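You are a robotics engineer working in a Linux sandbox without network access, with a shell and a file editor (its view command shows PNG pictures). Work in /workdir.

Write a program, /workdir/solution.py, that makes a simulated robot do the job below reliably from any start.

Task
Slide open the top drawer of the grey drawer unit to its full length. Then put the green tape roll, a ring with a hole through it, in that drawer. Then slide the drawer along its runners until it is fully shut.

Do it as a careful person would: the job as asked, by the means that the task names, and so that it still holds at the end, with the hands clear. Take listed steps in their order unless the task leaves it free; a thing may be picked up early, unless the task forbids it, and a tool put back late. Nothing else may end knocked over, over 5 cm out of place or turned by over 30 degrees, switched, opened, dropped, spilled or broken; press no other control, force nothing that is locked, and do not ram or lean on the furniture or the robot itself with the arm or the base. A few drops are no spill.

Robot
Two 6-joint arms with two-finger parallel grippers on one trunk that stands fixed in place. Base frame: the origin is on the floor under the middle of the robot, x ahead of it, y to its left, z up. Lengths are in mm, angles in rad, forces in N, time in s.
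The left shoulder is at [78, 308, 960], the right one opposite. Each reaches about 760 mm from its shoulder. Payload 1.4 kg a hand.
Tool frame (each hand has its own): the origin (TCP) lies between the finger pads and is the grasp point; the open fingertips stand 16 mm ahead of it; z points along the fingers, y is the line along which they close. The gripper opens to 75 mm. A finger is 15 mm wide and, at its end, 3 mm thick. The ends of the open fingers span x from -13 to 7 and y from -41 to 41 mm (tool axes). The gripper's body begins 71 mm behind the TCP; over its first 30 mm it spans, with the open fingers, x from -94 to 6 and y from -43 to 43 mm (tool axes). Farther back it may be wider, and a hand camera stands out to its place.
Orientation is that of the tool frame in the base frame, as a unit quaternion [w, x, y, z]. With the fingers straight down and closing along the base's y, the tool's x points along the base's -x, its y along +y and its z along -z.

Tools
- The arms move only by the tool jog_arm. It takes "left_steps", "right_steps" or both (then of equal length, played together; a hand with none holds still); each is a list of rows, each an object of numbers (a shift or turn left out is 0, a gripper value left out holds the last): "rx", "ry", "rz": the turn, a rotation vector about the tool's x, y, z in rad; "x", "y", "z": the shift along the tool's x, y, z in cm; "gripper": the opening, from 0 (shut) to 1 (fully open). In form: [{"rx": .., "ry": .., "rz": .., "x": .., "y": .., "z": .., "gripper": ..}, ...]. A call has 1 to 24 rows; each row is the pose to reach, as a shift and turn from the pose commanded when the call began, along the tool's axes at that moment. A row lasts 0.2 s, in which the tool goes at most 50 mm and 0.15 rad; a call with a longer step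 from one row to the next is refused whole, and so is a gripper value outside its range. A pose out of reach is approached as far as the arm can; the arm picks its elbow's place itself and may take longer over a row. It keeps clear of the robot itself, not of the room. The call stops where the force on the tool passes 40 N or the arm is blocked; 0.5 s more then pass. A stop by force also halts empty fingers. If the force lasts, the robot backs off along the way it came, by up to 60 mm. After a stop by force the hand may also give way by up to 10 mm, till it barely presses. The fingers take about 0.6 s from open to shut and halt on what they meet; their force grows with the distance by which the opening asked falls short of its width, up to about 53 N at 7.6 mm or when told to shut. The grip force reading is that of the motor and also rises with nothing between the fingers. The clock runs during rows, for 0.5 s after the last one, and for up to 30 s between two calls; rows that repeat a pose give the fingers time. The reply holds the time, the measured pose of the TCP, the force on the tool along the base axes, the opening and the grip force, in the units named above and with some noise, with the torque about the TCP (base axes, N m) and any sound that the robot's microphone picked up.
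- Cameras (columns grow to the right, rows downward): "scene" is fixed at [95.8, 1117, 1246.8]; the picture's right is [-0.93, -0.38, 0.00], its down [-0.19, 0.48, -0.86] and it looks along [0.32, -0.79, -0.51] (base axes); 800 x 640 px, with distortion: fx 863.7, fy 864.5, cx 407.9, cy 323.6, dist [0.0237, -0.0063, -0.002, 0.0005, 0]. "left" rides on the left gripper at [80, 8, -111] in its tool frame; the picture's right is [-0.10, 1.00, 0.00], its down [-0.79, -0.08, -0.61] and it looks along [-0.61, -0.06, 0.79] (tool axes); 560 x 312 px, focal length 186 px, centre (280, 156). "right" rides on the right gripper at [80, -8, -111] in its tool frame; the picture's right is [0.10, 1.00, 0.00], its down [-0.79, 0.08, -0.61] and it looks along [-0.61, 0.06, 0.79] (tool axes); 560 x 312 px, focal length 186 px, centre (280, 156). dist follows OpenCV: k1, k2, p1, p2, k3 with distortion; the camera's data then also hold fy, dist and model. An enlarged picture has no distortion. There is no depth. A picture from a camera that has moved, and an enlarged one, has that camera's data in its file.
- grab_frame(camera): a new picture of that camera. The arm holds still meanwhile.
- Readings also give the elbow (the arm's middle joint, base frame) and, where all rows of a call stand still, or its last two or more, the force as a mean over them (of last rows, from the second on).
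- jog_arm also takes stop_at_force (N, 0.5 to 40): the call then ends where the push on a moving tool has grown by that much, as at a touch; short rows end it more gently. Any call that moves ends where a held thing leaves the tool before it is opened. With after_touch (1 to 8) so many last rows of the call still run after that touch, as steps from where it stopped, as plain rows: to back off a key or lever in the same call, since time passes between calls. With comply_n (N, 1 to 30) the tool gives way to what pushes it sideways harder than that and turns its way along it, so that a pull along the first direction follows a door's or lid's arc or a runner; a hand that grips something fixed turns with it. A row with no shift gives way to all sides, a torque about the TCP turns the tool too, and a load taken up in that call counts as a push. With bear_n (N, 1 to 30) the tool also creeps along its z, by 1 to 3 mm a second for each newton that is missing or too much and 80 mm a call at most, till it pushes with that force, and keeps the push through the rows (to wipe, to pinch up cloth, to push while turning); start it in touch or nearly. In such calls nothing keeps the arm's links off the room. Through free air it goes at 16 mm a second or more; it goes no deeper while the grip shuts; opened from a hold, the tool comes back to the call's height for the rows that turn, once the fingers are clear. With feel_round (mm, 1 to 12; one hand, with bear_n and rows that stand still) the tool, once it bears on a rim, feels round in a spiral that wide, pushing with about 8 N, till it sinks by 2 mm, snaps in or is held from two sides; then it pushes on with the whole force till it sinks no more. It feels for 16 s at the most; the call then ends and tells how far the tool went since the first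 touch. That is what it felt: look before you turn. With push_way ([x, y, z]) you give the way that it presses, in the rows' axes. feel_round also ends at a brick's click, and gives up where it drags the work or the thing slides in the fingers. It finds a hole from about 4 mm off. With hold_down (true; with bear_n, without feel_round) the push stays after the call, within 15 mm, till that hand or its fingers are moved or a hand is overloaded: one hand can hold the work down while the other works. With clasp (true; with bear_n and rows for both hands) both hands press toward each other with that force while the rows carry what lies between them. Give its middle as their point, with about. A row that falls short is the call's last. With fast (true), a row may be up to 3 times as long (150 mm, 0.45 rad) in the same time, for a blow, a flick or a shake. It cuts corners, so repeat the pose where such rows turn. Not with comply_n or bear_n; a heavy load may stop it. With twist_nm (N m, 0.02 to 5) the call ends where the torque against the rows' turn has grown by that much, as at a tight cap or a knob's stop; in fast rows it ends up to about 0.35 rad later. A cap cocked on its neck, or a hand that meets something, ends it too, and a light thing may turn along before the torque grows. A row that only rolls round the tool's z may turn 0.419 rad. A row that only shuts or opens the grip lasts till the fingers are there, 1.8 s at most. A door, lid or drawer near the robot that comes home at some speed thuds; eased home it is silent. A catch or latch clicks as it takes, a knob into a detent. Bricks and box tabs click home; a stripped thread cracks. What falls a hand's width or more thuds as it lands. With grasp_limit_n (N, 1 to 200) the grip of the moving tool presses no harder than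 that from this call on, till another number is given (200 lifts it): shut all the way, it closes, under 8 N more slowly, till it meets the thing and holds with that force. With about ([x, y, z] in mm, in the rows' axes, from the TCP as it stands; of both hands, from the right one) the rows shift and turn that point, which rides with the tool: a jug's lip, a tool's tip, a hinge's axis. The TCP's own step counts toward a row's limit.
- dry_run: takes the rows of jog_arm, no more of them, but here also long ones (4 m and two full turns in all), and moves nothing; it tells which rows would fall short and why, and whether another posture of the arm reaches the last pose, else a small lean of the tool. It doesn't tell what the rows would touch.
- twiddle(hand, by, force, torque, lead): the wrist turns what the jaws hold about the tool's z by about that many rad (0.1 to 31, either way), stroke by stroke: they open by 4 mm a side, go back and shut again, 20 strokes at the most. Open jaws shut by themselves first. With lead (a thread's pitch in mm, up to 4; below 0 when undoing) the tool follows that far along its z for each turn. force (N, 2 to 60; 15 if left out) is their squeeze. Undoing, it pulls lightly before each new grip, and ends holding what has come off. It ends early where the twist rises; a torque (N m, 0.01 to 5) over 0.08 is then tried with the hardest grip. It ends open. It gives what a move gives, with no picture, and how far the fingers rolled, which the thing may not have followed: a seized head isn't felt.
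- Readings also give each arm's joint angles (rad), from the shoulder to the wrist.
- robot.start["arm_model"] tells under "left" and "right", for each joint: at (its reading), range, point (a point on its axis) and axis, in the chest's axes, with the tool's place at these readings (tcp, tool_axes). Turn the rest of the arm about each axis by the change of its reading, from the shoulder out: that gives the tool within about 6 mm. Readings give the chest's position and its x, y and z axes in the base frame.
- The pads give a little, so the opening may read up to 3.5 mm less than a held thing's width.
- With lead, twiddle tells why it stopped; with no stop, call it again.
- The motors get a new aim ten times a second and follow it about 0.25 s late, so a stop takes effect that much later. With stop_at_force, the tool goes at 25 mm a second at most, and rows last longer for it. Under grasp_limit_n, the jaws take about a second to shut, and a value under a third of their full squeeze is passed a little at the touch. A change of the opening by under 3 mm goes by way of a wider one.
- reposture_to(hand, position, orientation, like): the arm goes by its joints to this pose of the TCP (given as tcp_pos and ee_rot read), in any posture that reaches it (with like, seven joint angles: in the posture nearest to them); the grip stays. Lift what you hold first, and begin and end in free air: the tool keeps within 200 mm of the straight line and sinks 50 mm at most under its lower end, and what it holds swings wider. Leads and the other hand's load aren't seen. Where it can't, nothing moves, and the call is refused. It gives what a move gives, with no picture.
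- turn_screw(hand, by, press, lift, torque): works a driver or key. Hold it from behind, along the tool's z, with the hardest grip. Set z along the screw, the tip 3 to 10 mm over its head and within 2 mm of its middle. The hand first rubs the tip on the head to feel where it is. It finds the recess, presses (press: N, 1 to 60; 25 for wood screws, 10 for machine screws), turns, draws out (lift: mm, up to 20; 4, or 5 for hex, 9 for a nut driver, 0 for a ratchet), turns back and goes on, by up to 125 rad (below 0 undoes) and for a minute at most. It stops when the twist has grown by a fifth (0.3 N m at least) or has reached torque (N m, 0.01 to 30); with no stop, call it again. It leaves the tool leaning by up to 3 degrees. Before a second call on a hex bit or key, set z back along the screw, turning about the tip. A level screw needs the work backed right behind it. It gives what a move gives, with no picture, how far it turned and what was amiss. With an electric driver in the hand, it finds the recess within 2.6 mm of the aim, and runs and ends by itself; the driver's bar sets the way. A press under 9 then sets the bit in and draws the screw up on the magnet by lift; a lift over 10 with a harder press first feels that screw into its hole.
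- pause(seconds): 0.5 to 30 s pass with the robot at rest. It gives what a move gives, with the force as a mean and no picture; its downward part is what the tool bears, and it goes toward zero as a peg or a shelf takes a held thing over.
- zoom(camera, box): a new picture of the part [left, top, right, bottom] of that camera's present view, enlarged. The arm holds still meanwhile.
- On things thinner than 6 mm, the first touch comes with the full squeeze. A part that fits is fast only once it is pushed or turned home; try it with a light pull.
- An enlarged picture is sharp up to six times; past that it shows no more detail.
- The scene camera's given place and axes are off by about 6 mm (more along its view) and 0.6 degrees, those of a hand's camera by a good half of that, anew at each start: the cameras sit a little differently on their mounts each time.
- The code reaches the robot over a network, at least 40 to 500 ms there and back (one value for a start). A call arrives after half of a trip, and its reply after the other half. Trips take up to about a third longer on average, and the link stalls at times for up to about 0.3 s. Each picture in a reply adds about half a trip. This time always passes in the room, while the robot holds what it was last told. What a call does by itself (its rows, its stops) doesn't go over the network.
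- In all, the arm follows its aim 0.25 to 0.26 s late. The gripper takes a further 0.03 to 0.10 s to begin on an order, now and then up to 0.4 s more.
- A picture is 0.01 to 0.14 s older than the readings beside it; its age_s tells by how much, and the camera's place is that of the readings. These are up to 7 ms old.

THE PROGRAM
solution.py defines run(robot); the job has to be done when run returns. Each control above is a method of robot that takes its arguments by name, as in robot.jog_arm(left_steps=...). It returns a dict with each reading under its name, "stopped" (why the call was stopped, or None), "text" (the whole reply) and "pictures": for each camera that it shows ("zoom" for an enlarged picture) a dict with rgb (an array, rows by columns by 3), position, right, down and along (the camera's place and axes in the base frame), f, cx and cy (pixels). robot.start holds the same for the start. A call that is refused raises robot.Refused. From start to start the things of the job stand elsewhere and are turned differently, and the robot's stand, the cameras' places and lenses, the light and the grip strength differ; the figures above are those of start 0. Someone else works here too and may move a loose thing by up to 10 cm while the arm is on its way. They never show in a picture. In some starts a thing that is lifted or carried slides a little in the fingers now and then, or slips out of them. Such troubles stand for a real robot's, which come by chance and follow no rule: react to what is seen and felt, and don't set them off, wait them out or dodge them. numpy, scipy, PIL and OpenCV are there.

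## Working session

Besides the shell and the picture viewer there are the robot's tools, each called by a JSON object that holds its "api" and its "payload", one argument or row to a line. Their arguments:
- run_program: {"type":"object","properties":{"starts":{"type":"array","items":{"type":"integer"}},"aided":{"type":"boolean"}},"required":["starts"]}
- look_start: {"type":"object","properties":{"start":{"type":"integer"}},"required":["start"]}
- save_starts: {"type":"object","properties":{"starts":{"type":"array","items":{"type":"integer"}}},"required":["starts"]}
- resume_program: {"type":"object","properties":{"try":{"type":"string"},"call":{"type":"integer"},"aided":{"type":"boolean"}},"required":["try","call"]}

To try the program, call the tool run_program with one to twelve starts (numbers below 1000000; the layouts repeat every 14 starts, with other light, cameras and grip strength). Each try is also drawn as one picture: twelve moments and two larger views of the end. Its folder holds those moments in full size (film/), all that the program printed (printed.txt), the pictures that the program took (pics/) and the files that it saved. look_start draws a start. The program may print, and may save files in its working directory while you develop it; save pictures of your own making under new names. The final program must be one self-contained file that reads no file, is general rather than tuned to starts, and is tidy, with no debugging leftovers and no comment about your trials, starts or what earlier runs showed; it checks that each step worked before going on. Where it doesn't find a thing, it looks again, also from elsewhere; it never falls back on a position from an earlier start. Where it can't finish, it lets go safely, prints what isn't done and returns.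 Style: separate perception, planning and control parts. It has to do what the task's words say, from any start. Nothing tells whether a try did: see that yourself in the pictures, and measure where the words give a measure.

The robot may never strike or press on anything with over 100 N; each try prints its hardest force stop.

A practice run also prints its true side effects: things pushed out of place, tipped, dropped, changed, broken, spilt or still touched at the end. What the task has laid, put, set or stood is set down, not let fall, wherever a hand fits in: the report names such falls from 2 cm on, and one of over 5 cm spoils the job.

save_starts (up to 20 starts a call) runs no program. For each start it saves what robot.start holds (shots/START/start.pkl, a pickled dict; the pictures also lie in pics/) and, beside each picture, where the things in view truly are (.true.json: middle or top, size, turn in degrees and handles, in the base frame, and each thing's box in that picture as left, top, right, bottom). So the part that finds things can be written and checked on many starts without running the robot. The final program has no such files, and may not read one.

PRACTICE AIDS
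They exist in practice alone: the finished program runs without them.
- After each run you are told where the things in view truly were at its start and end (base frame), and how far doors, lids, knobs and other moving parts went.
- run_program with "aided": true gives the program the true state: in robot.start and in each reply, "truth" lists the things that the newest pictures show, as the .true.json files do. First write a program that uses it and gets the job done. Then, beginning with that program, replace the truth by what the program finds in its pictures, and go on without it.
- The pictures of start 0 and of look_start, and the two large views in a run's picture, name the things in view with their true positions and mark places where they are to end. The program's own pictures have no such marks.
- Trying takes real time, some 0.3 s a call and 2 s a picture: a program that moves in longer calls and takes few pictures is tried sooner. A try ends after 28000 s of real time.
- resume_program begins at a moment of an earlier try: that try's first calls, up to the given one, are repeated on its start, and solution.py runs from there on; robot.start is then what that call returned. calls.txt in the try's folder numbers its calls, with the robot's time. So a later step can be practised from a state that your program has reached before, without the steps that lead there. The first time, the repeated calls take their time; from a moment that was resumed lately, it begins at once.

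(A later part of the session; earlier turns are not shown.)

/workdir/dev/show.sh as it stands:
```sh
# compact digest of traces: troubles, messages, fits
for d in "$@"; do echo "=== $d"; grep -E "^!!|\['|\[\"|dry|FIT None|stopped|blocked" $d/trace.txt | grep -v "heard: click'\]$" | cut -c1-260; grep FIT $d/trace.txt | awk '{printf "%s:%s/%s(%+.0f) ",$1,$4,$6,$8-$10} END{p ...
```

{"api": "run_program", "payload": {
  "starts": [0,2,6,7,11,12],
  "aided": true
}}

```text
start 0: the program ran to its end; ended at 229 s after 130 calls; force stops 0; side effects: none; picture: runs/013_start0/film.png
truly, at the start (base frame, mm): top drawer unit drawer middle [647.0, 435.0, 503.0], slid to 0.0 (shut 0.0, open 455.0); insulating tape middle [507.0, 539.0, 609.0], turned -120.0 degrees; pliers middle [158.0, 615.0, 758.0], turned 15.0 degrees; test key middle [267.0, 755.0, 769.0], slid to -0.0 (shut 0.0, open 2.0); cell tester middle [232.0, 763.0, 759.0], turned -45.0 degrees; pencil middle [321.0, 781.0, 754.0], turned -37.0 degrees; parts scale middle [-7.0, 467.0, 759.0], turned -45.0 degrees; pen pot middle [410.0, 820.0, 799.0], turned -45.0 degrees
truly, at the end (base frame, mm): top drawer unit drawer middle [647.0, 435.0, 503.0], slid to -0.0 (shut 0.0, open 455.0); insulating tape middle [793.0, 483.0, 500.0], turned -124.0 degrees; pliers middle [158.0, 615.0, 758.0], turned 15.0 degrees; test key middle [267.0, 755.0, 769.0], slid to -0.0 (shut 0.0, open 2.0); cell tester middle [232.0, 763.0, 759.0], turned -45.0 degrees; pencil middle [321.0, 781.0, 754.0], turned -37.0 degrees; parts scale middle [-7.0, 467.0, 759.0], turned -45.0 degrees; pen pot middle [410.0, 820.0, 799.0], turned -45.0 degrees
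truly, parts that move: top drawer unit drawer slides from 0 (shut) to 455 (open) mm: 0 at the start, 0 to 455 on the way, -0 at the end; test key slides from 0 (shut) to 2 (open) mm: -0 at the start, -0 to -0 on the way, -0 at the end; middle drawer unit drawer slides from 0 (shut) to 455 (open) mm: 0 at the start, 0 to 0 on the way, 0 at the end
Done: find the drawer unit
Done: open the top drawer fully
  the roll is not where it was seen
Done: put the green tape roll in the drawer
Done: shut the drawer

start 2: the program ran to its end; ended at 224 s after 142 calls; force stops 0; side effects: none; picture: runs/013_start2/film.png
truly, at the start (base frame, mm): top drawer unit drawer middle [611.0, 400.0, 503.0], slid to 0.0 (shut 0.0, open 455.0); insulating tape middle [639.0, 550.0, 609.0], turned -12.0 degrees; pliers middle [123.0, 580.0, 758.0], turned 15.0 degrees; parts scale middle [-43.0, 431.0, 759.0], turned -45.0 degrees; cell tester middle [197.0, 728.0, 759.0], turned -45.0 degrees; pencil middle [286.0, 746.0, 754.0], turned -37.0 degrees; pen pot middle [374.0, 785.0, 799.0], turned -45.0 degrees; small cube middle [28.0, 714.0, 770.0], turned -42.0 degrees
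truly, at the end (base frame, mm): top drawer unit drawer middle [441.0, 229.0, 503.0], slid to 241.2 (shut 0.0, open 455.0); insulating tape middle [595.0, 285.0, 500.0], turned -15.0 degrees; top drawer unit drawer inside top [483.0, 272.0, 490.0], turned -45.0 degrees; pliers middle [123.0, 580.0, 758.0], turned 15.0 degrees; parts scale middle [-43.0, 431.0, 759.0], turned -45.0 degrees; cell tester middle [197.0, 728.0, 759.0], turned -45.0 degrees; pencil middle [286.0, 746.0, 754.0], turned -37.0 degrees; mini screwdriver middle [387.0, 284.0, 494.0], turned -42.0 degrees; insulating tape middle [463.0, 336.0, 500.0], turned -45.0 degrees; mini screwdriver middle [359.0, 256.0, 494.0], turned -45.0 degrees; pen pot middle [374.0, 785.0, 799.0], turned -45.0 degrees; small cube middle [28.0, 714.0, 770.0], turned -42.0 degrees
truly, parts that move: top drawer unit drawer slides from 0 (shut) to 455 (open) mm: 0 at the start, 0 to 414.5 on the way, 241.2 at the end; middle drawer unit drawer slides from 0 (shut) to 455 (open) mm: 0 at the start, 0 to 0 on the way, 0 at the end; test key slides from 0 (shut) to 2 (open) mm: -0 at the start, -0 to -0 on the way, -0 at the end
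Done: find the drawer unit
  the drawer's front is against the robot's column, about 410 of 455 mm out
Done: open the top drawer fully
  the roll is not where it was seen
Done: put the green tape roll in the drawer
  no hold on the drawer is in reach
  no hold on the drawer is in reach
  no hold on the drawer is in reach
  no hold on the drawer is in reach
Not done: shut the drawer

start 6: the program ran to its end; ended at 170 s after 102 calls; force stops 1, the hardest at 40 N; side effects: none; picture: runs/013_start6/film.png
truly, at the start (base frame, mm): top drawer unit drawer middle [611.0, 470.0, 503.0], slid to 0.0 (shut 0.0, open 455.0); insulating tape middle [670.0, 414.0, 609.0], turned 161.0 degrees; pliers middle [123.0, 650.0, 758.0], turned 15.0 degrees
truly, at the end (base frame, mm): top drawer unit drawer middle [511.0, 369.0, 503.0], slid to 142.8 (shut 0.0, open 455.0); insulating tape middle [604.0, 509.0, 500.0], turned 163.0 degrees; pliers middle [123.0, 650.0, 758.0], turned 15.0 degrees; mini screwdriver middle [379.0, 345.0, 494.0], turned -42.0 degrees; insulating tape middle [454.0, 398.0, 500.0], turned -45.0 degrees; usb stick middle [518.0, 263.0, 495.0], turned -25.0 degrees; block battery middle [582.0, 313.0, 515.0], turned -45.0 degrees; pencil middle [286.0, 817.0, 754.0], turned -37.0 degrees
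truly, parts that move: top drawer unit drawer slides from 0 (shut) to 455 (open) mm: 0 at the start, 0 to 434.5 on the way, 142.8 at the end; middle drawer unit drawer slides from 0 (shut) to 455 (open) mm: 0 at the start, 0 to 0 on the way, 0 at the end
Done: find the drawer unit
  the drawer's front is against the robot's column, about 429 of 455 mm out
Done: open the top drawer fully
Done: put the green tape roll in the drawer
  the left arm stopped in row 22 (left hand): the force on the tool passed its limit at 40 N (the readings are from after the stop); the commanded pose is now the measured one
  the left arm did not reach its goal
  the left arm did not reach its goal
  the left arm did not reach its goal
Not done: shut the drawer

start 7: the program ran to its end; ended at 207 s after 130 calls; force stops 1, the hardest at 40 N; side effects: none; picture: runs/013_start7/film.png
truly, at the start (base frame, mm): top drawer unit drawer middle [765.0, -50.0, 503.0], slid to 0.0 (shut 0.0, open 455.0); insulating tape middle [707.0, -76.0, 609.0], turned -124.0 degrees; parts scale tare button middle [239.0, 380.0, 769.0], slid to -0.0 (shut 0.0, open 2.0); parts scale middle [325.0, 435.0, 759.0], turned -90.0 degrees; pliers middle [547.0, 423.0, 758.0], turned -30.0 degrees
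truly, at the end (base frame, mm): top drawer unit drawer middle [564.0, -50.0, 503.0], slid to 200.8 (shut 0.0, open 455.0); top drawer unit drawer inside top [624.0, -50.0, 490.0], turned -90.0 degrees; parts scale tare button middle [239.0, 380.0, 769.0], slid to -0.0 (shut 0.0, open 2.0); parts scale middle [325.0, 435.0, 759.0], turned -90.0 degrees; usb stick middle [494.0, -130.0, 495.0], turned -70.0 degrees; block battery middle [574.0, -140.0, 515.0], turned -90.0 degrees; pliers middle [547.0, 423.0, 758.0], turned -30.0 degrees
truly, parts that move: top drawer unit drawer slides from 0 (shut) to 455 (open) mm: 0 at the start, 0 to 433 on the way, 200.8 at the end; parts scale tare button slides from 0 (shut) to 2 (open) mm: -0 at the start, -0 to -0 on the way, -0 at the end; middle drawer unit drawer slides from 0 (shut) to 455 (open) mm: 0 at the start, 0 to 0 on the way, 0 at the end
Done: find the drawer unit
  the right arm stopped in row 1 (right hand): the force on the tool passed its limit at 40 N (the readings are from after the stop); the commanded pose is now the measured one
  the drawer's front is against the robot's column, about 435 of 455 mm out
Done: open the top drawer fully
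Done: put the green tape roll in the drawer
  no hold on the drawer is in reach
  no hold on the drawer is in reach
  no hold on the drawer is in reach
  no hold on the drawer is in reach
Not done: shut the drawer

start 11: the program ran to its end; ended at 206 s after 130 calls; force stops 0; side effects: none; picture: runs/013_start11/film.png
truly, at the start (base frame, mm): top drawer unit drawer middle [647.0, 435.0, 503.0], slid to 0.0 (shut 0.0, open 455.0); insulating tape middle [695.0, 385.0, 609.0], turned -132.0 degrees; parts scale middle [-7.0, 467.0, 759.0], turned -45.0 degrees
truly, at the end (base frame, mm): top drawer unit drawer middle [647.0, 435.0, 503.0], slid to -0.0 (shut 0.0, open 455.0); insulating tape middle [836.0, 526.0, 500.0], turned -116.0 degrees; pliers middle [158.0, 615.0, 758.0], turned 15.0 degrees; parts scale middle [-7.0, 467.0, 759.0], turned -45.0 degrees
truly, parts that move: top drawer unit drawer slides from 0 (shut) to 455 (open) mm: 0 at the start, 0 to 455 on the way, -0 at the end; middle drawer unit drawer slides from 0 (shut) to 455 (open) mm: 0 at the start, 0 to 0 on the way, 0 at the end; bottom drawer unit drawer slides from 0 (shut) to 455 (open) mm: 0 at the start, 0 to 0 on the way, 0 at the end
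Done: find the drawer unit
Done: open the top drawer fully
Done: put the green tape roll in the drawer
Done: shut the drawer

start 12: the program ran to its end; ended at 404 s after 647 calls; force stops 1, the hardest at 40 N; side effects: none; picture: runs/013_start12/film.png
truly, at the start (base frame, mm): top drawer unit drawer middle [815.0, -100.0, 503.0], slid to 0.0 (shut 0.0, open 455.0); insulating tape middle [708.0, -76.0, 609.0], turned 62.0 degrees; parts scale tare button middle [289.0, 330.0, 769.0], slid to -0.0 (shut 0.0, open 2.0); parts scale middle [375.0, 385.0, 759.0], turned -90.0 degrees; pliers middle [597.0, 373.0, 758.0], turned -30.0 degrees
truly, at the end (base frame, mm): top drawer unit drawer middle [814.0, -100.0, 503.0], slid to 0.2 (shut 0.0, open 455.0); insulating tape middle [1013.0, -150.0, 500.0], turned 47.0 degrees; parts scale tare button middle [289.0, 330.0, 769.0], slid to -0.0 (shut 0.0, open 2.0); parts scale middle [375.0, 385.0, 759.0], turned -90.0 degrees; pliers middle [597.0, 373.0, 758.0], turned -30.0 degrees
truly, parts that move: top drawer unit drawer slides from 0 (shut) to 455 (open) mm: 0 at the start, 0 to 455 on the way, 0.2 at the end; parts scale tare button slides from 0 (shut) to 2 (open) mm: -0 at the start, -0 to -0 on the way, -0 at the end; middle drawer unit drawer slides from 0 (shut) to 455 (open) mm: 0 at the start, 0 to 0 on the way, 0 at the end
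Done: find the drawer unit
Done: open the top drawer fully
Done: put the green tape roll in the drawer
  the right arm stopped in row 5 (right hand): the force on the tool passed its limit at 40 N (the readings are from after the stop); the commanded pose is now the measured one
  no clear way for the right arm
  no clear way for the right arm
  no clear way for the right arm
Not done: shut the drawer
```

```bash
cd /workdir; sh dev/show.sh runs/013_*
```

```text
=== runs/013_start0
!! pick the roll is not where it was seen
6:102/0.74(-0) 9:98/0.66(+0) 20:50/0.70(-5) 33:60/0.76(-8) 50:121/0.71(+4) 53:163/0.79(+5) 58:19/0.69(+0) 68:33/0.77(+0) 82:93/0.84(+0) 91:71/0.72(+0) 102:101/0.72(+7) 113:76/0.74(+4) 128:99/0.68(+1) 
cpu 29.036107903
=== runs/013_start11
48 t87 l 1 [158.1 -170.7 533.8] lag [6.7 4.5 0.1] [1.2 2.7 0.5] F [1 -1 1] w 52.3 ["left hand out of reach, approached as far as the arm can: row 1 (row 1: the arm can't take that pose from this posture; short by 0.0 mm and 0.052 rad)"]
6:91/0.67(+0) 9:102/0.65(+0) 21:98/0.78(+5) 32:63/0.76(+11) 53:142/0.73(+3) 58:162/0.76(+6) 63:36/0.85(+0) 77:64/0.79(+0) 89:80/0.72(+0) 100:84/0.66(+4) 111:72/0.69(+2) 126:90/0.64(+1) 
cpu 27.900851342
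=== runs/013_start12
138 t237 r 5 [-2.9 -0.2 515.8] lag [-19.7 3.9 -7.1] [-0.7 -4.3 -0.1] F [0 -1 1] w 11.6 stopped in row 5 (right hand): the force on the tool passed its limit at 40 N (the readings are from after the stop); the commanded pose is now the measured one 
!! slide the right arm stopped in row 5 (right hand): the force on the tool passed its limit at 40 N (the readings are from after the stop); the commanded pose is now the measured one
!! stroke the right arm stopped in row 5 (right hand): the force on the tool passed its limit at 40 N (the readings are from after the stop); the commanded pose is now the measured one
141 dry ort: row 2 (row 2: joint 6 at its end (1 is at the shoulder); short by 84.0 mm and 2.007 rad; another post
142 dry ort: row 3 (row 3: joint 6 at its end (1 is at the shoulder); short by 83.0 mm and 2.007 rad; another post
143 dry ort: row 3, 4 (row 3: joint 6 at its end (1 is at the shoulder); short by 44.0 mm and 2.007 rad; another p
144 dry ort: row 3, 4 (row 3: joint 6 at its end (1 is at the shoulder); short by 34.0 mm and 1.972 rad; another p
145 dry ort: row 3, 4 (row 3: joint 6 at its end (1 is at the shoulder); short by 58.0 mm and 1.972 rad; another p
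146 dry ort: row 3, 4 (row 3: joint 6 at its end (1 is at the shoulder); short by 58.0 mm and 1.972 rad; another p
147 dry ort: row 3, 4 (row 3: joint 6 at its end (1 is at the shoulder); short by 43.0 mm and 2.007 rad; another p
148 dry ort: row 3, 4 (row 3: joint 6 at its end (1 is at the shoulder); short by 29.0 mm and 2.007 rad; another p
149 dry ort: row 2, 3 (row 2: joint 6 at its end (1 is at the shoulder); short by 78.0 mm and 1.972 rad; another p
150 dry ort: row 3, 4 (row 3: joint 6 at its end (1 is at the shoulder); short by 79.0 mm and 1.972 rad; another p
151 dry ort: row 2 (row 2: joint 6 at its end (1 is at the shoulder); short by 98.0 mm and 1.972 rad; another post
152 dry ort: row 3, 4 (row 3: joint 6 at its end (1 is at the shoulder); short by 78.0 mm and 1.972 rad; another p
153 dry ort: row 3, 4 (row 3: joint 6 at its end (1 is at the shoulder); short by 63.0 mm and 1.955 rad; another p
154 dry ort: row 3 (row 3: joint 6 at its end (1 is at the shoulder); short by 98.0 mm and 1.972 rad; another post
155 dry ort: row 3, 4 (row 3: joint 6 at its end (1 is at the shoulder); short by 79.0 mm and 1.972 rad; another p
156 dry ort: row 3, 4 (row 3: joint 6 at its end (1 is at the shoulder); short by 70.0 mm and 2.025 rad; another p
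157 dry ort: row 3, 4 (row 3: joint 6 at its end (1 is at the shoulder); short by 63.0 mm and 1.955 rad; another p
158 dry ort: row 3, 4 (row 3: joint 6 at its end (1 is at the shoulder); short by 78.0 mm and 1.972 rad; another p
159 dry ort: row 3, 4 (row 3: joint 6 at its end (1 is at the shoulder); short by 43.0 mm and 1.955 rad; another p
160 dry ort: row 3, 4 (row 3: joint 6 at its end (1 is at the shoulder); short by 7.0 mm and 1.972 rad; another po
161 dry ort: row 2, 3 (row 2: joint 6 at its end (1 is at the shoulder); short by 82.0 mm and 1.955 rad; another p
162 dry ort: row 3, 4 (row 3: joint 6 at its end (1 is at the shoulder); short by 82.0 mm and 1.955 rad; another p
163 dry ort: row 3, 4 (row 3: joint 6 at its end (1 is at the shoulder); short by 33.0 mm and 1.972 rad; another p
164 dry ort: row 3, 4 (row 3: joint 6 at its end (1 is at the shoulder); short by 82.0 mm and 1.955 rad; another p
165 dry ort: row 3, 4 (row 3: joint 6 at its end (1 is at the shoulder); short by 82.0 mm and 1.955 rad; another p
166 dry ort: row 3, 4 (row 3: joint 6 at its end (1 is at the shoulder); short by 64.0 mm and 2.007 rad; another p
167 dry ort: row 3, 4 (row 3: joint 6 at its end (1 is at the shoulder); short by 26.0 mm and 1.972 rad; another p
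168 dry ort: row 3, 4 (row 3: joint 6 at its end (1 is at the shoulder); short by 62.0 mm and 2.025 rad; another p
169 dry ort: row 3, 4 (row 3: joint 6 at its end (1 is at the shoulder); short by 29.0 mm and 2.007 rad; another p
170 dry ort: row 3, 4 (row 3: joint 6 at its end (1 is at the shoulder); short by 33.0 mm and 1.972 rad; another p
171 dry ort: row 3, 4 (row 3: joint 6 at its end (1 is at the shoulder); short by 68.0 mm and 1.99 rad; another po
172 dry ort: row 3, 4 (row 3: joint 6 at its end (1 is at the shoulder); short by 39.0 mm and 2.007 rad; another p
173 dry ort: row 3, 4 (row 3: joint 6 at its end (1 is at the shoulder); short by 60.0 mm and 1.99 rad; another po
174 dry ort: row 3, 4 (row 3: joint 6 at its end (1 is at the shoulder); short by 61.0 mm and 2.025 rad; another p
175 dry ort: row 2 (row 2: joint 6 at its end (1 is at the shoulder); short by 119.0 mm and 2.007 rad; another pos
176 dry ort: row 3, 4 (row 3: joint 6 at its end (1 is at the shoulder); short by 29.0 mm and 2.007 rad; another p
177 dry ort: row 3 (row 3: joint 6 at its end (1 is at the shoulder); short by 119.0 mm and 2.007 rad; another pos
178 dry ort: row 3, 4 (row 3: joint 6 at its end (1 is at the shoulder); short by 76.0 mm and 2.007 rad; another p
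179 dry ort: row 3, 4 (row 3: joint 6 at its end (1 is at the shoulder); short by 43.0 mm and 1.955 rad; another p
180 dry ort: row 3, 4 (row 3: joint 6 at its end (1 is at the shoulder); short by 42.0 mm and 1.972 rad; another p
181 dry ort: row 3, 4 (row 3: joint 6 at its end (1 is at the shoulder); short by 39.0 mm and 2.007 rad; another p
182 dry ort: row 3, 4 (row 3: joint 6 at its end (1 is at the shoulder); short by 75.0 mm and 2.007 rad; another p
183 dry ort: row 3, 4 (row 3: joint 6 at its end (1 is at the shoulder); short by 70.0 mm and 1.972 rad; another p
184 dry ort: row 3, 4 (row 3: joint 6 at its end (1 is at the shoulder); short by 68.0 mm and 1.99 rad; another po
185 dry ort: row 3, 4 (row 3: joint 6 at its end (1 is at the shoulder); short by 11.0 mm and 1.972 rad; another p
186 dry ort: row 3, 4 (row 3: joint 6 at its end (1 is at the shoulder); short by 70.0 mm and 1.972 rad; another p
187 dry ort: row 3, 4 (row 3: joint 6 at its end (1 is at the shoulder); short by 82.0 mm and 1.955 rad; another p
188 dry ort: row 3, 4 (row 3: joint 6 at its end (1 is at the shoulder); short by 38.0 mm and 1.955 rad; another p
189 dry ort: row 3, 4 (row 3: joint 6 at its end (1 is at the shoulder); short by 51.0 mm and 2.007 rad; another p
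190 dry ort: row 3, 4 (row 3: joint 6 at its end (1 is at the shoulder); short by 61.0 mm and 2.025 rad; another p
191 dry ort: row 3, 4 (row 3: joint 6 at its end (1 is at the shoulder); short by 28.0 mm and 1.955 rad; another p
192 dry ort: row 3, 4 (row 3: joint 6 at its end (1 is at the shoulder); short by 94.0 mm and 1.972 rad; another p
193 dry ort: row 3, 4 (row 3: joint 6 at its end (1 is at the shoulder); short by 11.0 mm and 1.972 rad; another p
194 dry ort: row 3, 4 (row 3: joint 6 at its end (1 is at the shoulder); short by 99.0 mm and 2.007 rad; another p
195 dry ort: row 3, 4 (row 3: joint 6 at its end (1 is at the shoulder); short by 94.0 mm and 1.972 rad; another p
196 dry ort: row 3, 4 (row 3: joint 6 at its end (1 is at the shoulder); short by 52.0 mm and 2.007 rad; another p
197 dry ort: row 3, 4 (row 3: joint 6 at its end (1 is at the shoulder); short by 7.0 mm and 1.972 rad; another po
198 dry ort: row 3, 4 (row 3: joint 6 at its end (1 is at the shoulder); short by 29.0 mm and 2.007 rad; another p
199 dry ort: row 3, 4 (row 3: joint 6 at its end (1 is at the shoulder); short by 30.0 mm and 2.007 rad; another p
200 dry ort: row 3, 4 (row 3: joint 6 at its end (1 is at the shoulder); short by 70.0 mm and 1.972 rad; another p
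201 dry ort: row 2 (row 2: joint 6 at its end (1 is at the shoulder); short by 129.0 mm and 1.99 rad; another post
202 dry ort: row 3 (row 3: joint 6 at its end (1 is at the shoulder); short by 129.0 mm and 1.99 rad; another post
203 dry ort: row 3, 4 (row 3: joint 6 at its end (1 is at the shoulder); short by 70.0 mm and 2.025 rad; another p
204 dry ort: row 3, 4 (row 3: joint 6 at its end (1 is at the shoulder); short by 62.0 mm and 2.025 rad; another p
205 dry ort: row 3, 4 (row 3: joint 6 at its end (1 is at the shoulder); short by 43.0 mm and 1.955 rad; another p
206 dry ort: row 2, 3 (row 2: joint 6 at its end (1 is at the shoulder); short by 115.0 mm and 1.972 rad; another 
207 dry ort: row 3, 4 (row 3: joint 6 at its end (1 is at the shoulder); short by 115.0 mm and 1.972 rad; another 
208 dry ort: row 3, 4 (row 3: joint 6 at its end (1 is at the shoulder); short by 94.0 mm and 2.025 rad; another p
209 dry ort: row 3, 4 (row 3: joint 6 at its end (1 is at the shoulder); short by 96.0 mm and 1.955 rad; another p
210 dry ort: row 3, 4 (row 3: joint 6 at its end (1 is at the shoulder); short by 97.0 mm and 1.955 rad; another p
211 dry ort: row 3, 4 (row 3: joint 6 at its end (1 is at the shoulder); short by 74.0 mm and 1.955 rad; another p
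212 dry ort: row 3, 4 (row 3: joint 6 at its end (1 is at the shoulder); short by 50.0 mm and 1.955 rad; another p
213 dry ort: row 3, 4 (row 3: joint 6 at its end (1 is at the shoulder); short by 66.0 mm and 1.99 rad; another po
214 dry ort: row 3, 4 (row 3: joint 6 at its end (1 is at the shoulder); short by 74.0 mm and 1.955 rad; another p
215 dry ort: row 3, 4 (row 3: joint 6 at its end (1 is at the shoulder); short by 29.0 mm and 1.955 rad; another p
216 dry ort: row 3, 4 (row 3: joint 6 at its end (1 is at the shoulder); short by 66.0 mm and 2.025 rad; another p
217 dry ort: row 3, 4 (row 3: joint 6 at its end (1 is at the shoulder); short by 114.0 mm and 1.972 rad; another 
218 dry ort: row 3, 4 (row 3: joint 6 at its end (1 is at the shoulder); short by 51.0 mm and 2.007 rad; another p
219 dry ort: row 3, 4 (row 3: joint 6 at its end (1 is at the shoulder); short by 115.0 mm and 1.972 rad; another 
220 dry ort: row 3, 4 (row 3: joint 6 at its end (1 is at the shoulder); short by 99.0 mm and 2.007 rad; another p
221 dry ort: row 3, 4 (row 3: joint 6 at its end (1 is at the shoulder); short by 75.0 mm and 2.025 rad; another p
222 dry ort: row 2, 3 (row 2: joint 6 at its end (1 is at the shoulder); short by 94.0 mm and 2.042 rad; another p
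223 dry ort: row 3, 4 (row 3: joint 6 at its end (1 is at the shoulder); short by 83.0 mm and 1.99 rad; another po
224 dry ort: row 3, 4 (row 3: joint 6 at its end (1 is at the shoulder); short by 93.0 mm and 2.007 rad; another p
225 dry ort: row 3, 4 (row 3: joint 6 at its end (1 is at the shoulder); short by 26.0 mm and 1.972 rad; another p
226 dry ort: row 3, 4 (row 3: joint 6 at its end (1 is at the shoulder); short by 92.0 mm and 1.99 rad; another po
227 dry ort: row 3, 4 (row 3: joint 6 at its end (1 is at the shoulder); short by 94.0 mm and 2.007 rad; another p
228 dry ort: row 3, 4 (row 3: joint 6 at its end (1 is at the shoulder); short by 73.0 mm and 1.99 rad; another po
229 dry ort: row 3, 4 (row 3: joint 6 at its end (1 is at the shoulder); short by 115.0 mm and 1.972 rad; another 
230 dry ort: row 2, 3 (row 2: joint 6 at its end (1 is at the shoulder); short by 116.0 mm and 1.955 rad; another 
231 dry ort: row 3, 4 (row 3: joint 6 at its end (1 is at the shoulder); short by 116.0 mm and 1.955 rad; another 
232 dry ort: row 3, 4 (row 3: joint 6 at its end (1 is at the shoulder); short by 39.0 mm and 2.007 rad; another p
233 dry ort: row 3, 4 (row 3: joint 6 at its end (1 is at the shoulder); short by 94.0 mm and 2.025 rad; another p
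234 dry ort: row 3, 4 (row 3: joint 6 at its end (1 is at the shoulder); short by 116.0 mm and 1.955 rad; another 
235 dry ort: row 3, 4 (row 3: joint 6 at its end (1 is at the shoulder); short by 91.0 mm and 1.99 rad; another po
236 dry ort: row 3, 4 (row 3: joint 6 at its end (1 is at the shoulder); short by 75.0 mm and 2.025 rad; another p
237 dry ort: row 3, 4 (row 3: joint 6 at its end (1 is at the shoulder); short by 60.0 mm and 1.99 rad; another po
238 dry ort: row 3, 4 (row 3: joint 6 at its end (1 is at the shoulder); short by 93.0 mm and 2.007 rad; another p
239 dry ort: row 3, 4 (row 3: joint 6 at its end (1 is at the shoulder); short by 117.0 mm and 1.955 rad; another 
240 dry ort: row 3, 4 (row 3: joint 6 at its end (1 is at the shoulder); short by 29.0 mm and 2.007 rad; another p
241 dry ort: row 3, 4 (row 3: joint 6 at its end (1 is at the shoulder); short by 63.0 mm and 2.025 rad; another p
242 dry ort: row 3, 4 (row 3: joint 6 at its end (1 is at the shoulder); short by 42.0 mm and 1.972 rad; another p
243 dry ort: row 3, 4 (row 3: joint 6 at its end (1 is at the shoulder); short by 74.0 mm and 1.955 rad; another p
244 dry ort: row 3, 4 (row 3: joint 6 at its end (1 is at the shoulder); short by 61.0 mm and 1.99 rad; another po
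245 dry ort: row 3, 4 (row 3: joint 6 at its end (1 is at the shoulder); short by 116.0 mm and 1.955 rad; another 
246 dry ort: row 3 (row 3: joint 6 at its end (1 is at the shoulder); short by 84.0 mm and 2.007 rad; another post
247 dry ort: row 3, 4 (row 3: joint 6 at its end (1 is at the shoulder); short by 75.0 mm and 2.025 rad; another p
248 dry ort: row 3, 4 (row 3: joint 6 at its end (1 is at the shoulder); short by 61.0 mm and 1.99 rad; another po
249 dry ort: row 3, 4 (row 3: joint 6 at its end (1 is at the shoulder); short by 75.0 mm and 2.025 rad; another p
250 dry ort: row 3, 4 (row 3: joint 6 at its end (1 is at the shoulder); short by 65.0 mm and 1.99 rad; another po
251 dry ort: row 2, 3 (row 2: joint 6 at its end (1 is at the shoulder); short by 98.0 mm and 2.042 rad; another p
252 dry ort: row 3, 4 (row 3: joint 6 at its end (1 is at the shoulder); short by 67.0 mm and 2.025 rad; another p
253 dry ort: row 3, 4 (row 3: joint 6 at its end (1 is at the shoulder); short by 62.0 mm and 2.025 rad; another p
254 dry ort: row 3, 4 (row 3: joint 6 at its end (1 is at the shoulder); short by 97.0 mm and 2.042 rad; another p
255 dry ort: row 3, 4 (row 3: joint 6 at its end (1 is at the shoulder); short by 117.0 mm and 2.007 rad; another 
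256 dry ort: row 3, 4 (row 3: joint 6 at its end (1 is at the shoulder); short by 30.0 mm and 1.955 rad; another p
257 dry ort: row 3, 4 (row 3: joint 6 at its end (1 is at the shoulder); short by 98.0 mm and 2.042 rad; another p
258 dry ort: row 3, 4 (row 3: joint 6 at its end (1 is at the shoulder); short by 96.0 mm and 2.007 rad; another p
259 dry ort: row 3, 4 (row 3: joint 6 at its end (1 is at the shoulder); short by 28.0 mm and 1.955 rad; another p
< truncated lines 133-420 >
...nd (1 is at the shoulder); short by 115.0 mm and 1.972 rad; another 
544 dry ort: row 3, 4 (row 3: joint 6 at its end (1 is at the shoulder); short by 94.0 mm and 2.025 rad; another p
545 dry ort: row 3, 4 (row 3: joint 6 at its end (1 is at the shoulder); short by 96.0 mm and 1.955 rad; another p
546 dry ort: row 3, 4 (row 3: joint 6 at its end (1 is at the shoulder); short by 97.0 mm and 1.955 rad; another p
547 dry ort: row 3, 4 (row 3: joint 6 at its end (1 is at the shoulder); short by 74.0 mm and 1.955 rad; another p
548 dry ort: row 3, 4 (row 3: joint 6 at its end (1 is at the shoulder); short by 50.0 mm and 1.955 rad; another p
549 dry ort: row 3, 4 (row 3: joint 6 at its end (1 is at the shoulder); short by 66.0 mm and 1.99 rad; another po
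550 dry ort: row 3, 4 (row 3: joint 6 at its end (1 is at the shoulder); short by 74.0 mm and 1.955 rad; another p
551 dry ort: row 3, 4 (row 3: joint 6 at its end (1 is at the shoulder); short by 29.0 mm and 1.955 rad; another p
552 dry ort: row 3, 4 (row 3: joint 6 at its end (1 is at the shoulder); short by 66.0 mm and 2.025 rad; another p
553 dry ort: row 3, 4 (row 3: joint 6 at its end (1 is at the shoulder); short by 114.0 mm and 1.972 rad; another 
554 dry ort: row 3, 4 (row 3: joint 6 at its end (1 is at the shoulder); short by 51.0 mm and 2.007 rad; another p
555 dry ort: row 3, 4 (row 3: joint 6 at its end (1 is at the shoulder); short by 115.0 mm and 1.972 rad; another 
556 dry ort: row 3, 4 (row 3: joint 6 at its end (1 is at the shoulder); short by 99.0 mm and 2.007 rad; another p
557 dry ort: row 3, 4 (row 3: joint 6 at its end (1 is at the shoulder); short by 75.0 mm and 2.025 rad; another p
558 dry ort: row 2, 3 (row 2: joint 6 at its end (1 is at the shoulder); short by 94.0 mm and 2.042 rad; another p
559 dry ort: row 3, 4 (row 3: joint 6 at its end (1 is at the shoulder); short by 83.0 mm and 1.99 rad; another po
560 dry ort: row 3, 4 (row 3: joint 6 at its end (1 is at the shoulder); short by 93.0 mm and 2.007 rad; another p
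561 dry ort: row 3, 4 (row 3: joint 6 at its end (1 is at the shoulder); short by 26.0 mm and 1.972 rad; another p
562 dry ort: row 3, 4 (row 3: joint 6 at its end (1 is at the shoulder); short by 92.0 mm and 1.99 rad; another po
563 dry ort: row 3, 4 (row 3: joint 6 at its end (1 is at the shoulder); short by 94.0 mm and 2.007 rad; another p
564 dry ort: row 3, 4 (row 3: joint 6 at its end (1 is at the shoulder); short by 73.0 mm and 1.99 rad; another po
565 dry ort: row 3, 4 (row 3: joint 6 at its end (1 is at the shoulder); short by 115.0 mm and 1.972 rad; another 
566 dry ort: row 2, 3 (row 2: joint 6 at its end (1 is at the shoulder); short by 116.0 mm and 1.955 rad; another 
567 dry ort: row 3, 4 (row 3: joint 6 at its end (1 is at the shoulder); short by 116.0 mm and 1.955 rad; another 
568 dry ort: row 3, 4 (row 3: joint 6 at its end (1 is at the shoulder); short by 39.0 mm and 2.007 rad; another p
569 dry ort: row 3, 4 (row 3: joint 6 at its end (1 is at the shoulder); short by 94.0 mm and 2.025 rad; another p
570 dry ort: row 3, 4 (row 3: joint 6 at its end (1 is at the shoulder); short by 116.0 mm and 1.955 rad; another 
571 dry ort: row 3, 4 (row 3: joint 6 at its end (1 is at the shoulder); short by 91.0 mm and 1.99 rad; another po
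572 dry ort: row 3, 4 (row 3: joint 6 at its end (1 is at the shoulder); short by 75.0 mm and 2.025 rad; another p
573 dry ort: row 3, 4 (row 3: joint 6 at its end (1 is at the shoulder); short by 60.0 mm and 1.99 rad; another po
574 dry ort: row 3, 4 (row 3: joint 6 at its end (1 is at the shoulder); short by 93.0 mm and 2.007 rad; another p
575 dry ort: row 3, 4 (row 3: joint 6 at its end (1 is at the shoulder); short by 117.0 mm and 1.955 rad; another 
576 dry ort: row 3, 4 (row 3: joint 6 at its end (1 is at the shoulder); short by 29.0 mm and 2.007 rad; another p
577 dry ort: row 3, 4 (row 3: joint 6 at its end (1 is at the shoulder); short by 63.0 mm and 2.025 rad; another p
578 dry ort: row 3, 4 (row 3: joint 6 at its end (1 is at the shoulder); short by 42.0 mm and 1.972 rad; another p
579 dry ort: row 3, 4 (row 3: joint 6 at its end (1 is at the shoulder); short by 74.0 mm and 1.955 rad; another p
580 dry ort: row 3, 4 (row 3: joint 6 at its end (1 is at the shoulder); short by 61.0 mm and 1.99 rad; another po
581 dry ort: row 3, 4 (row 3: joint 6 at its end (1 is at the shoulder); short by 116.0 mm and 1.955 rad; another 
582 dry ort: row 3 (row 3: joint 6 at its end (1 is at the shoulder); short by 84.0 mm and 2.007 rad; another post
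583 dry ort: row 3, 4 (row 3: joint 6 at its end (1 is at the shoulder); short by 75.0 mm and 2.025 rad; another p
584 dry ort: row 3, 4 (row 3: joint 6 at its end (1 is at the shoulder); short by 61.0 mm and 1.99 rad; another po
585 dry ort: row 3, 4 (row 3: joint 6 at its end (1 is at the shoulder); short by 75.0 mm and 2.025 rad; another p
586 dry ort: row 3, 4 (row 3: joint 6 at its end (1 is at the shoulder); short by 65.0 mm and 1.99 rad; another po
587 dry ort: row 2, 3 (row 2: joint 6 at its end (1 is at the shoulder); short by 98.0 mm and 2.042 rad; another p
588 dry ort: row 3, 4 (row 3: joint 6 at its end (1 is at the shoulder); short by 67.0 mm and 2.025 rad; another p
589 dry ort: row 3, 4 (row 3: joint 6 at its end (1 is at the shoulder); short by 62.0 mm and 2.025 rad; another p
590 dry ort: row 3, 4 (row 3: joint 6 at its end (1 is at the shoulder); short by 97.0 mm and 2.042 rad; another p
591 dry ort: row 3, 4 (row 3: joint 6 at its end (1 is at the shoulder); short by 117.0 mm and 2.007 rad; another 
592 dry ort: row 3, 4 (row 3: joint 6 at its end (1 is at the shoulder); short by 30.0 mm and 1.955 rad; another p
593 dry ort: row 3, 4 (row 3: joint 6 at its end (1 is at the shoulder); short by 98.0 mm and 2.042 rad; another p
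594 dry ort: row 3, 4 (row 3: joint 6 at its end (1 is at the shoulder); short by 96.0 mm and 2.007 rad; another p
595 dry ort: row 3, 4 (row 3: joint 6 at its end (1 is at the shoulder); short by 28.0 mm and 1.955 rad; another p
596 dry ort: row 3, 4 (row 3: joint 6 at its end (1 is at the shoulder); short by 74.0 mm and 1.99 rad; another po
597 dry ort: row 3, 4 (row 3: joint 6 at its end (1 is at the shoulder); short by 60.0 mm and 1.99 rad; another po
598 dry ort: row 3, 4 (row 3: joint 6 at its end (1 is at the shoulder); short by 111.0 mm and 1.99 rad; another p
599 dry ort: row 3, 4 (row 3: joint 6 at its end (1 is at the shoulder); short by 103.0 mm and 2.007 rad; another 
600 dry ort: row 3, 4 (row 3: joint 6 at its end (1 is at the shoulder); short by 38.0 mm and 1.955 rad; another p
601 dry ort: row 2, 3 (row 2: joint 6 at its end (1 is at the shoulder); short by 104.0 mm and 2.042 rad; another 
602 dry ort: row 3, 4 (row 3: joint 6 at its end (1 is at the shoulder); short by 73.0 mm and 1.99 rad; another po
603 dry ort: row 3, 4 (row 3: joint 6 at its end (1 is at the shoulder); short by 102.0 mm and 2.007 rad; another 
604 dry ort: row 3, 4 (row 3: joint 6 at its end (1 is at the shoulder); short by 97.0 mm and 2.042 rad; another p
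605 dry ort: row 3, 4 (row 3: joint 6 at its end (1 is at the shoulder); short by 99.0 mm and 2.007 rad; another p
606 dry ort: row 2, 3 (row 2: joint 6 at its end (1 is at the shoulder); short by 126.0 mm and 2.025 rad; another 
607 dry ort: row 3, 4 (row 3: joint 6 at its end (1 is at the shoulder); short by 93.0 mm and 2.007 rad; another p
608 dry ort: row 3, 4 (row 3: joint 6 at its end (1 is at the shoulder); short by 50.0 mm and 1.955 rad; another p
609 dry ort: row 3, 4 (row 3: joint 6 at its end (1 is at the shoulder); short by 102.0 mm and 2.007 rad; another 
610 dry ort: row 3 (row 3: joint 6 at its end (1 is at the shoulder); short by 119.0 mm and 2.007 rad; another pos
611 dry ort: row 2, 3 (row 2: joint 6 at its end (1 is at the shoulder); short by 95.0 mm and 2.042 rad; another p
612 dry ort: row 3, 4 (row 3: joint 6 at its end (1 is at the shoulder); short by 117.0 mm and 2.007 rad; another 
613 dry ort: row 3, 4 (row 3: joint 6 at its end (1 is at the shoulder); short by 94.0 mm and 2.042 rad; another p
614 dry ort: row 3, 4 (row 3: joint 6 at its end (1 is at the shoulder); short by 93.0 mm and 2.007 rad; another p
615 dry ort: row 3, 4 (row 3: joint 6 at its end (1 is at the shoulder); short by 94.0 mm and 2.042 rad; another p
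616 dry ort: row 3, 4 (row 3: joint 6 at its end (1 is at the shoulder); short by 63.0 mm and 2.025 rad; another p
617 dry ort: row 3, 4 (row 3: joint 6 at its end (1 is at the shoulder); short by 95.0 mm and 2.042 rad; another p
618 dry ort: row 3, 4 (row 3: joint 6 at its end (1 is at the shoulder); short by 65.0 mm and 1.99 rad; another po
619 dry ort: row 3, 4 (row 3: joint 6 at its end (1 is at the shoulder); short by 94.0 mm and 2.007 rad; another p
620 dry ort: row 3 (row 3: joint 6 at its end (1 is at the shoulder); short by 99.0 mm and 1.99 rad; another postu
621 dry ort: row 3, 4 (row 3: joint 6 at its end (1 is at the shoulder); short by 60.0 mm and 1.99 rad; another po
622 dry ort: row 3, 4 (row 3: joint 6 at its end (1 is at the shoulder); short by 67.0 mm and 2.025 rad; another p
623 dry ort: row 3, 4 (row 3: joint 6 at its end (1 is at the shoulder); short by 97.0 mm and 2.007 rad; another p
624 dry ort: row 2, 3 (row 2: joint 6 at its end (1 is at the shoulder); short by 129.0 mm and 2.025 rad; another 
625 dry ort: row 3, 4 (row 3: joint 6 at its end (1 is at the shoulder); short by 130.0 mm and 2.025 rad; another 
626 dry ort: row 3, 4 (row 3: joint 6 at its end (1 is at the shoulder); short by 102.0 mm and 2.007 rad; another 
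627 dry ort: row 3, 4 (row 3: joint 6 at its end (1 is at the shoulder); short by 128.0 mm and 2.025 rad; another 
628 dry ort: row 2, 3 (row 2: joint 6 at its end (1 is at the shoulder); short by 134.0 mm and 2.025 rad; another 
629 dry ort: row 3, 4 (row 3: joint 6 at its end (1 is at the shoulder); short by 95.0 mm and 2.042 rad; another p
630 dry ort: row 3, 4 (row 3: joint 6 at its end (1 is at the shoulder); short by 105.0 mm and 2.042 rad; another 
631 dry ort: row 3 (row 3: joint 6 at its end (1 is at the shoulder); short by 129.0 mm and 1.99 rad; another post
632 dry ort: row 2, 3 (row 2: joint 6 at its end (1 is at the shoulder); short by 127.0 mm and 2.042 rad; another 
633 dry ort: row 3, 4 (row 3: joint 6 at its end (1 is at the shoulder); short by 126.0 mm and 2.025 rad; another 
634 dry ort: row 3, 4 (row 3: joint 6 at its end (1 is at the shoulder); short by 127.0 mm and 2.025 rad; another 
635 dry ort: row 3, 4 (row 3: joint 6 at its end (1 is at the shoulder); short by 128.0 mm and 2.025 rad; another 
636 dry ort: row 3, 4 (row 3: joint 6 at its end (1 is at the shoulder); short by 126.0 mm and 2.025 rad; another 
637 dry ort: row 3, 4 (row 3: joint 6 at its end (1 is at the shoulder); short by 94.0 mm and 2.007 rad; another p
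638 dry ort: row 3, 4 (row 3: joint 6 at its end (1 is at the shoulder); short by 97.0 mm and 2.007 rad; another p
639 dry ort: row 3, 4 (row 3: joint 6 at its end (1 is at the shoulder); short by 127.0 mm and 2.025 rad; another 
640 dry ort: row 3, 4 (row 3: joint 6 at its end (1 is at the shoulder); short by 135.0 mm and 2.025 rad; another 
641 dry ort: row 3, 4 (row 3: joint 6 at its end (1 is at the shoulder); short by 95.0 mm and 2.042 rad; another p
642 dry ort: row 3, 4 (row 3: joint 6 at its end (1 is at the shoulder); short by 98.0 mm and 2.042 rad; another p
643 dry ort: row 3, 4 (row 3: joint 6 at its end (1 is at the shoulder); short by 127.0 mm and 2.042 rad; another 
644 dry ort: row 3, 4 (row 3: joint 6 at its end (1 is at the shoulder); short by 129.0 mm and 2.042 rad; another 
!! take_hold no clear way for the right arm
!! stroke no clear way for the right arm
6:102/0.79(+0) 10:125/0.84(+0) 21:106/0.81(+4) 34:94/0.81(-1) 53:146/0.79(+5) 56:177/0.86(+5) 62:69/0.81(+0) 80:85/0.73(+0) 97:73/0.73(+0) 109:105/0.77(+1) 121:102/0.82(+4) 133:128/0.87(-0) 
cpu 40.509533949
=== runs/013_start2
!! drag_nearer the roll is not where it was seen
!! choose_hold no hold on the drawer is in reach
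!! stroke no hold on the drawer is in reach
!! choose_hold no hold on the drawer is in reach
!! stroke no hold on the drawer is in reach
!! choose_hold no hold on the drawer is in reach
!! stroke no hold on the drawer is in reach
!! choose_hold no hold on the drawer is in reach
!! stroke no hold on the drawer is in reach
7:109/0.80(+0) 10:97/0.66(+0) 21:112/0.79(-1) 31:59/0.78(+1) 48:62/0.76(+5) 64:138/0.74(+5) 67:148/0.82(+6) 73:33/0.91(-4) 84:26/0.86(-4) 100:27/0.82(-4) 113:78/0.79(-4) 121:63/0.66(-4) 132:73/0.64(+5) 
cpu 35.361896173
=== runs/013_start6
91 t154 l 22 [131.5 25.3 584.3] lag [10.3 -23.7 -15.3] [0.3 0.9 0.2] F [0 0 0] w 38.2 stopped in row 22 (left hand): the force on the tool passed its limit at 40 N (the readings are from after the stop); the commanded pose is now the measured one 
!! take_hold the left arm stopped in row 22 (left hand): the force on the tool passed its limit at 40 N (the readings are from after the stop); the commanded pose is now the measured one
!! stroke the left arm stopped in row 22 (left hand): the force on the tool passed its limit at 40 N (the readings are from after the stop); the commanded pose is now the measured one
!! take_hold the left arm did not reach its goal
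!! stroke the left arm did not reach its goal
!! take_hold the left arm did not reach its goal
!! stroke the left arm did not reach its goal
!! take_hold the left arm did not reach its goal
!! stroke the left arm did not reach its goal
6:105/0.76(+0) 9:110/0.71(+0) 20:73/0.70(+10) 41:139/0.73(+4) 44:158/0.82(+7) 49:28/0.68(-5) 71:66/0.79(-5) 80:100/0.69(-6) 
cpu 26.541775474
=== runs/013_start7
28 t53 r 1 [22.9 172.6 543.1] lag [-27.7 0.7 -22.8] [0.1 -7.2 0. ] F [-2 -1 0] w 52.3 stopped in row 1 (right hand): the force on the tool passed its limit at 40 N (the readings are from after the stop); the commanded pose is now the measured one 
!! take_hold the right arm stopped in row 1 (right hand): the force on the tool passed its limit at 40 N (the readings are from after the stop); the commanded pose is now the measured one
!! stroke the right arm stopped in row 1 (right hand): the force on the tool passed its limit at 40 N (the readings are from after the stop); the commanded pose is now the measured one
!! choose_hold no hold on the drawer is in reach
!! stroke no hold on the drawer is in reach
!! choose_hold no hold on the drawer is in reach
!! stroke no hold on the drawer is in reach
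!! choose_hold no hold on the drawer is in reach
!! stroke no hold on the drawer is in reach
!! choose_hold no hold on the drawer is in reach
!! stroke no hold on the drawer is in reach
6:93/0.71(+0) 9:89/0.61(+0) 21:103/0.72(+3) 32:106/0.75(+3) 45:62/0.66(+23) 69:143/0.71(+4) 73:151/0.75(+5) 79:74/0.81(+2) 96:78/0.79(+2) 108:74/0.74(+2) 118:109/0.72(+2) 
cpu 32.855826062
```

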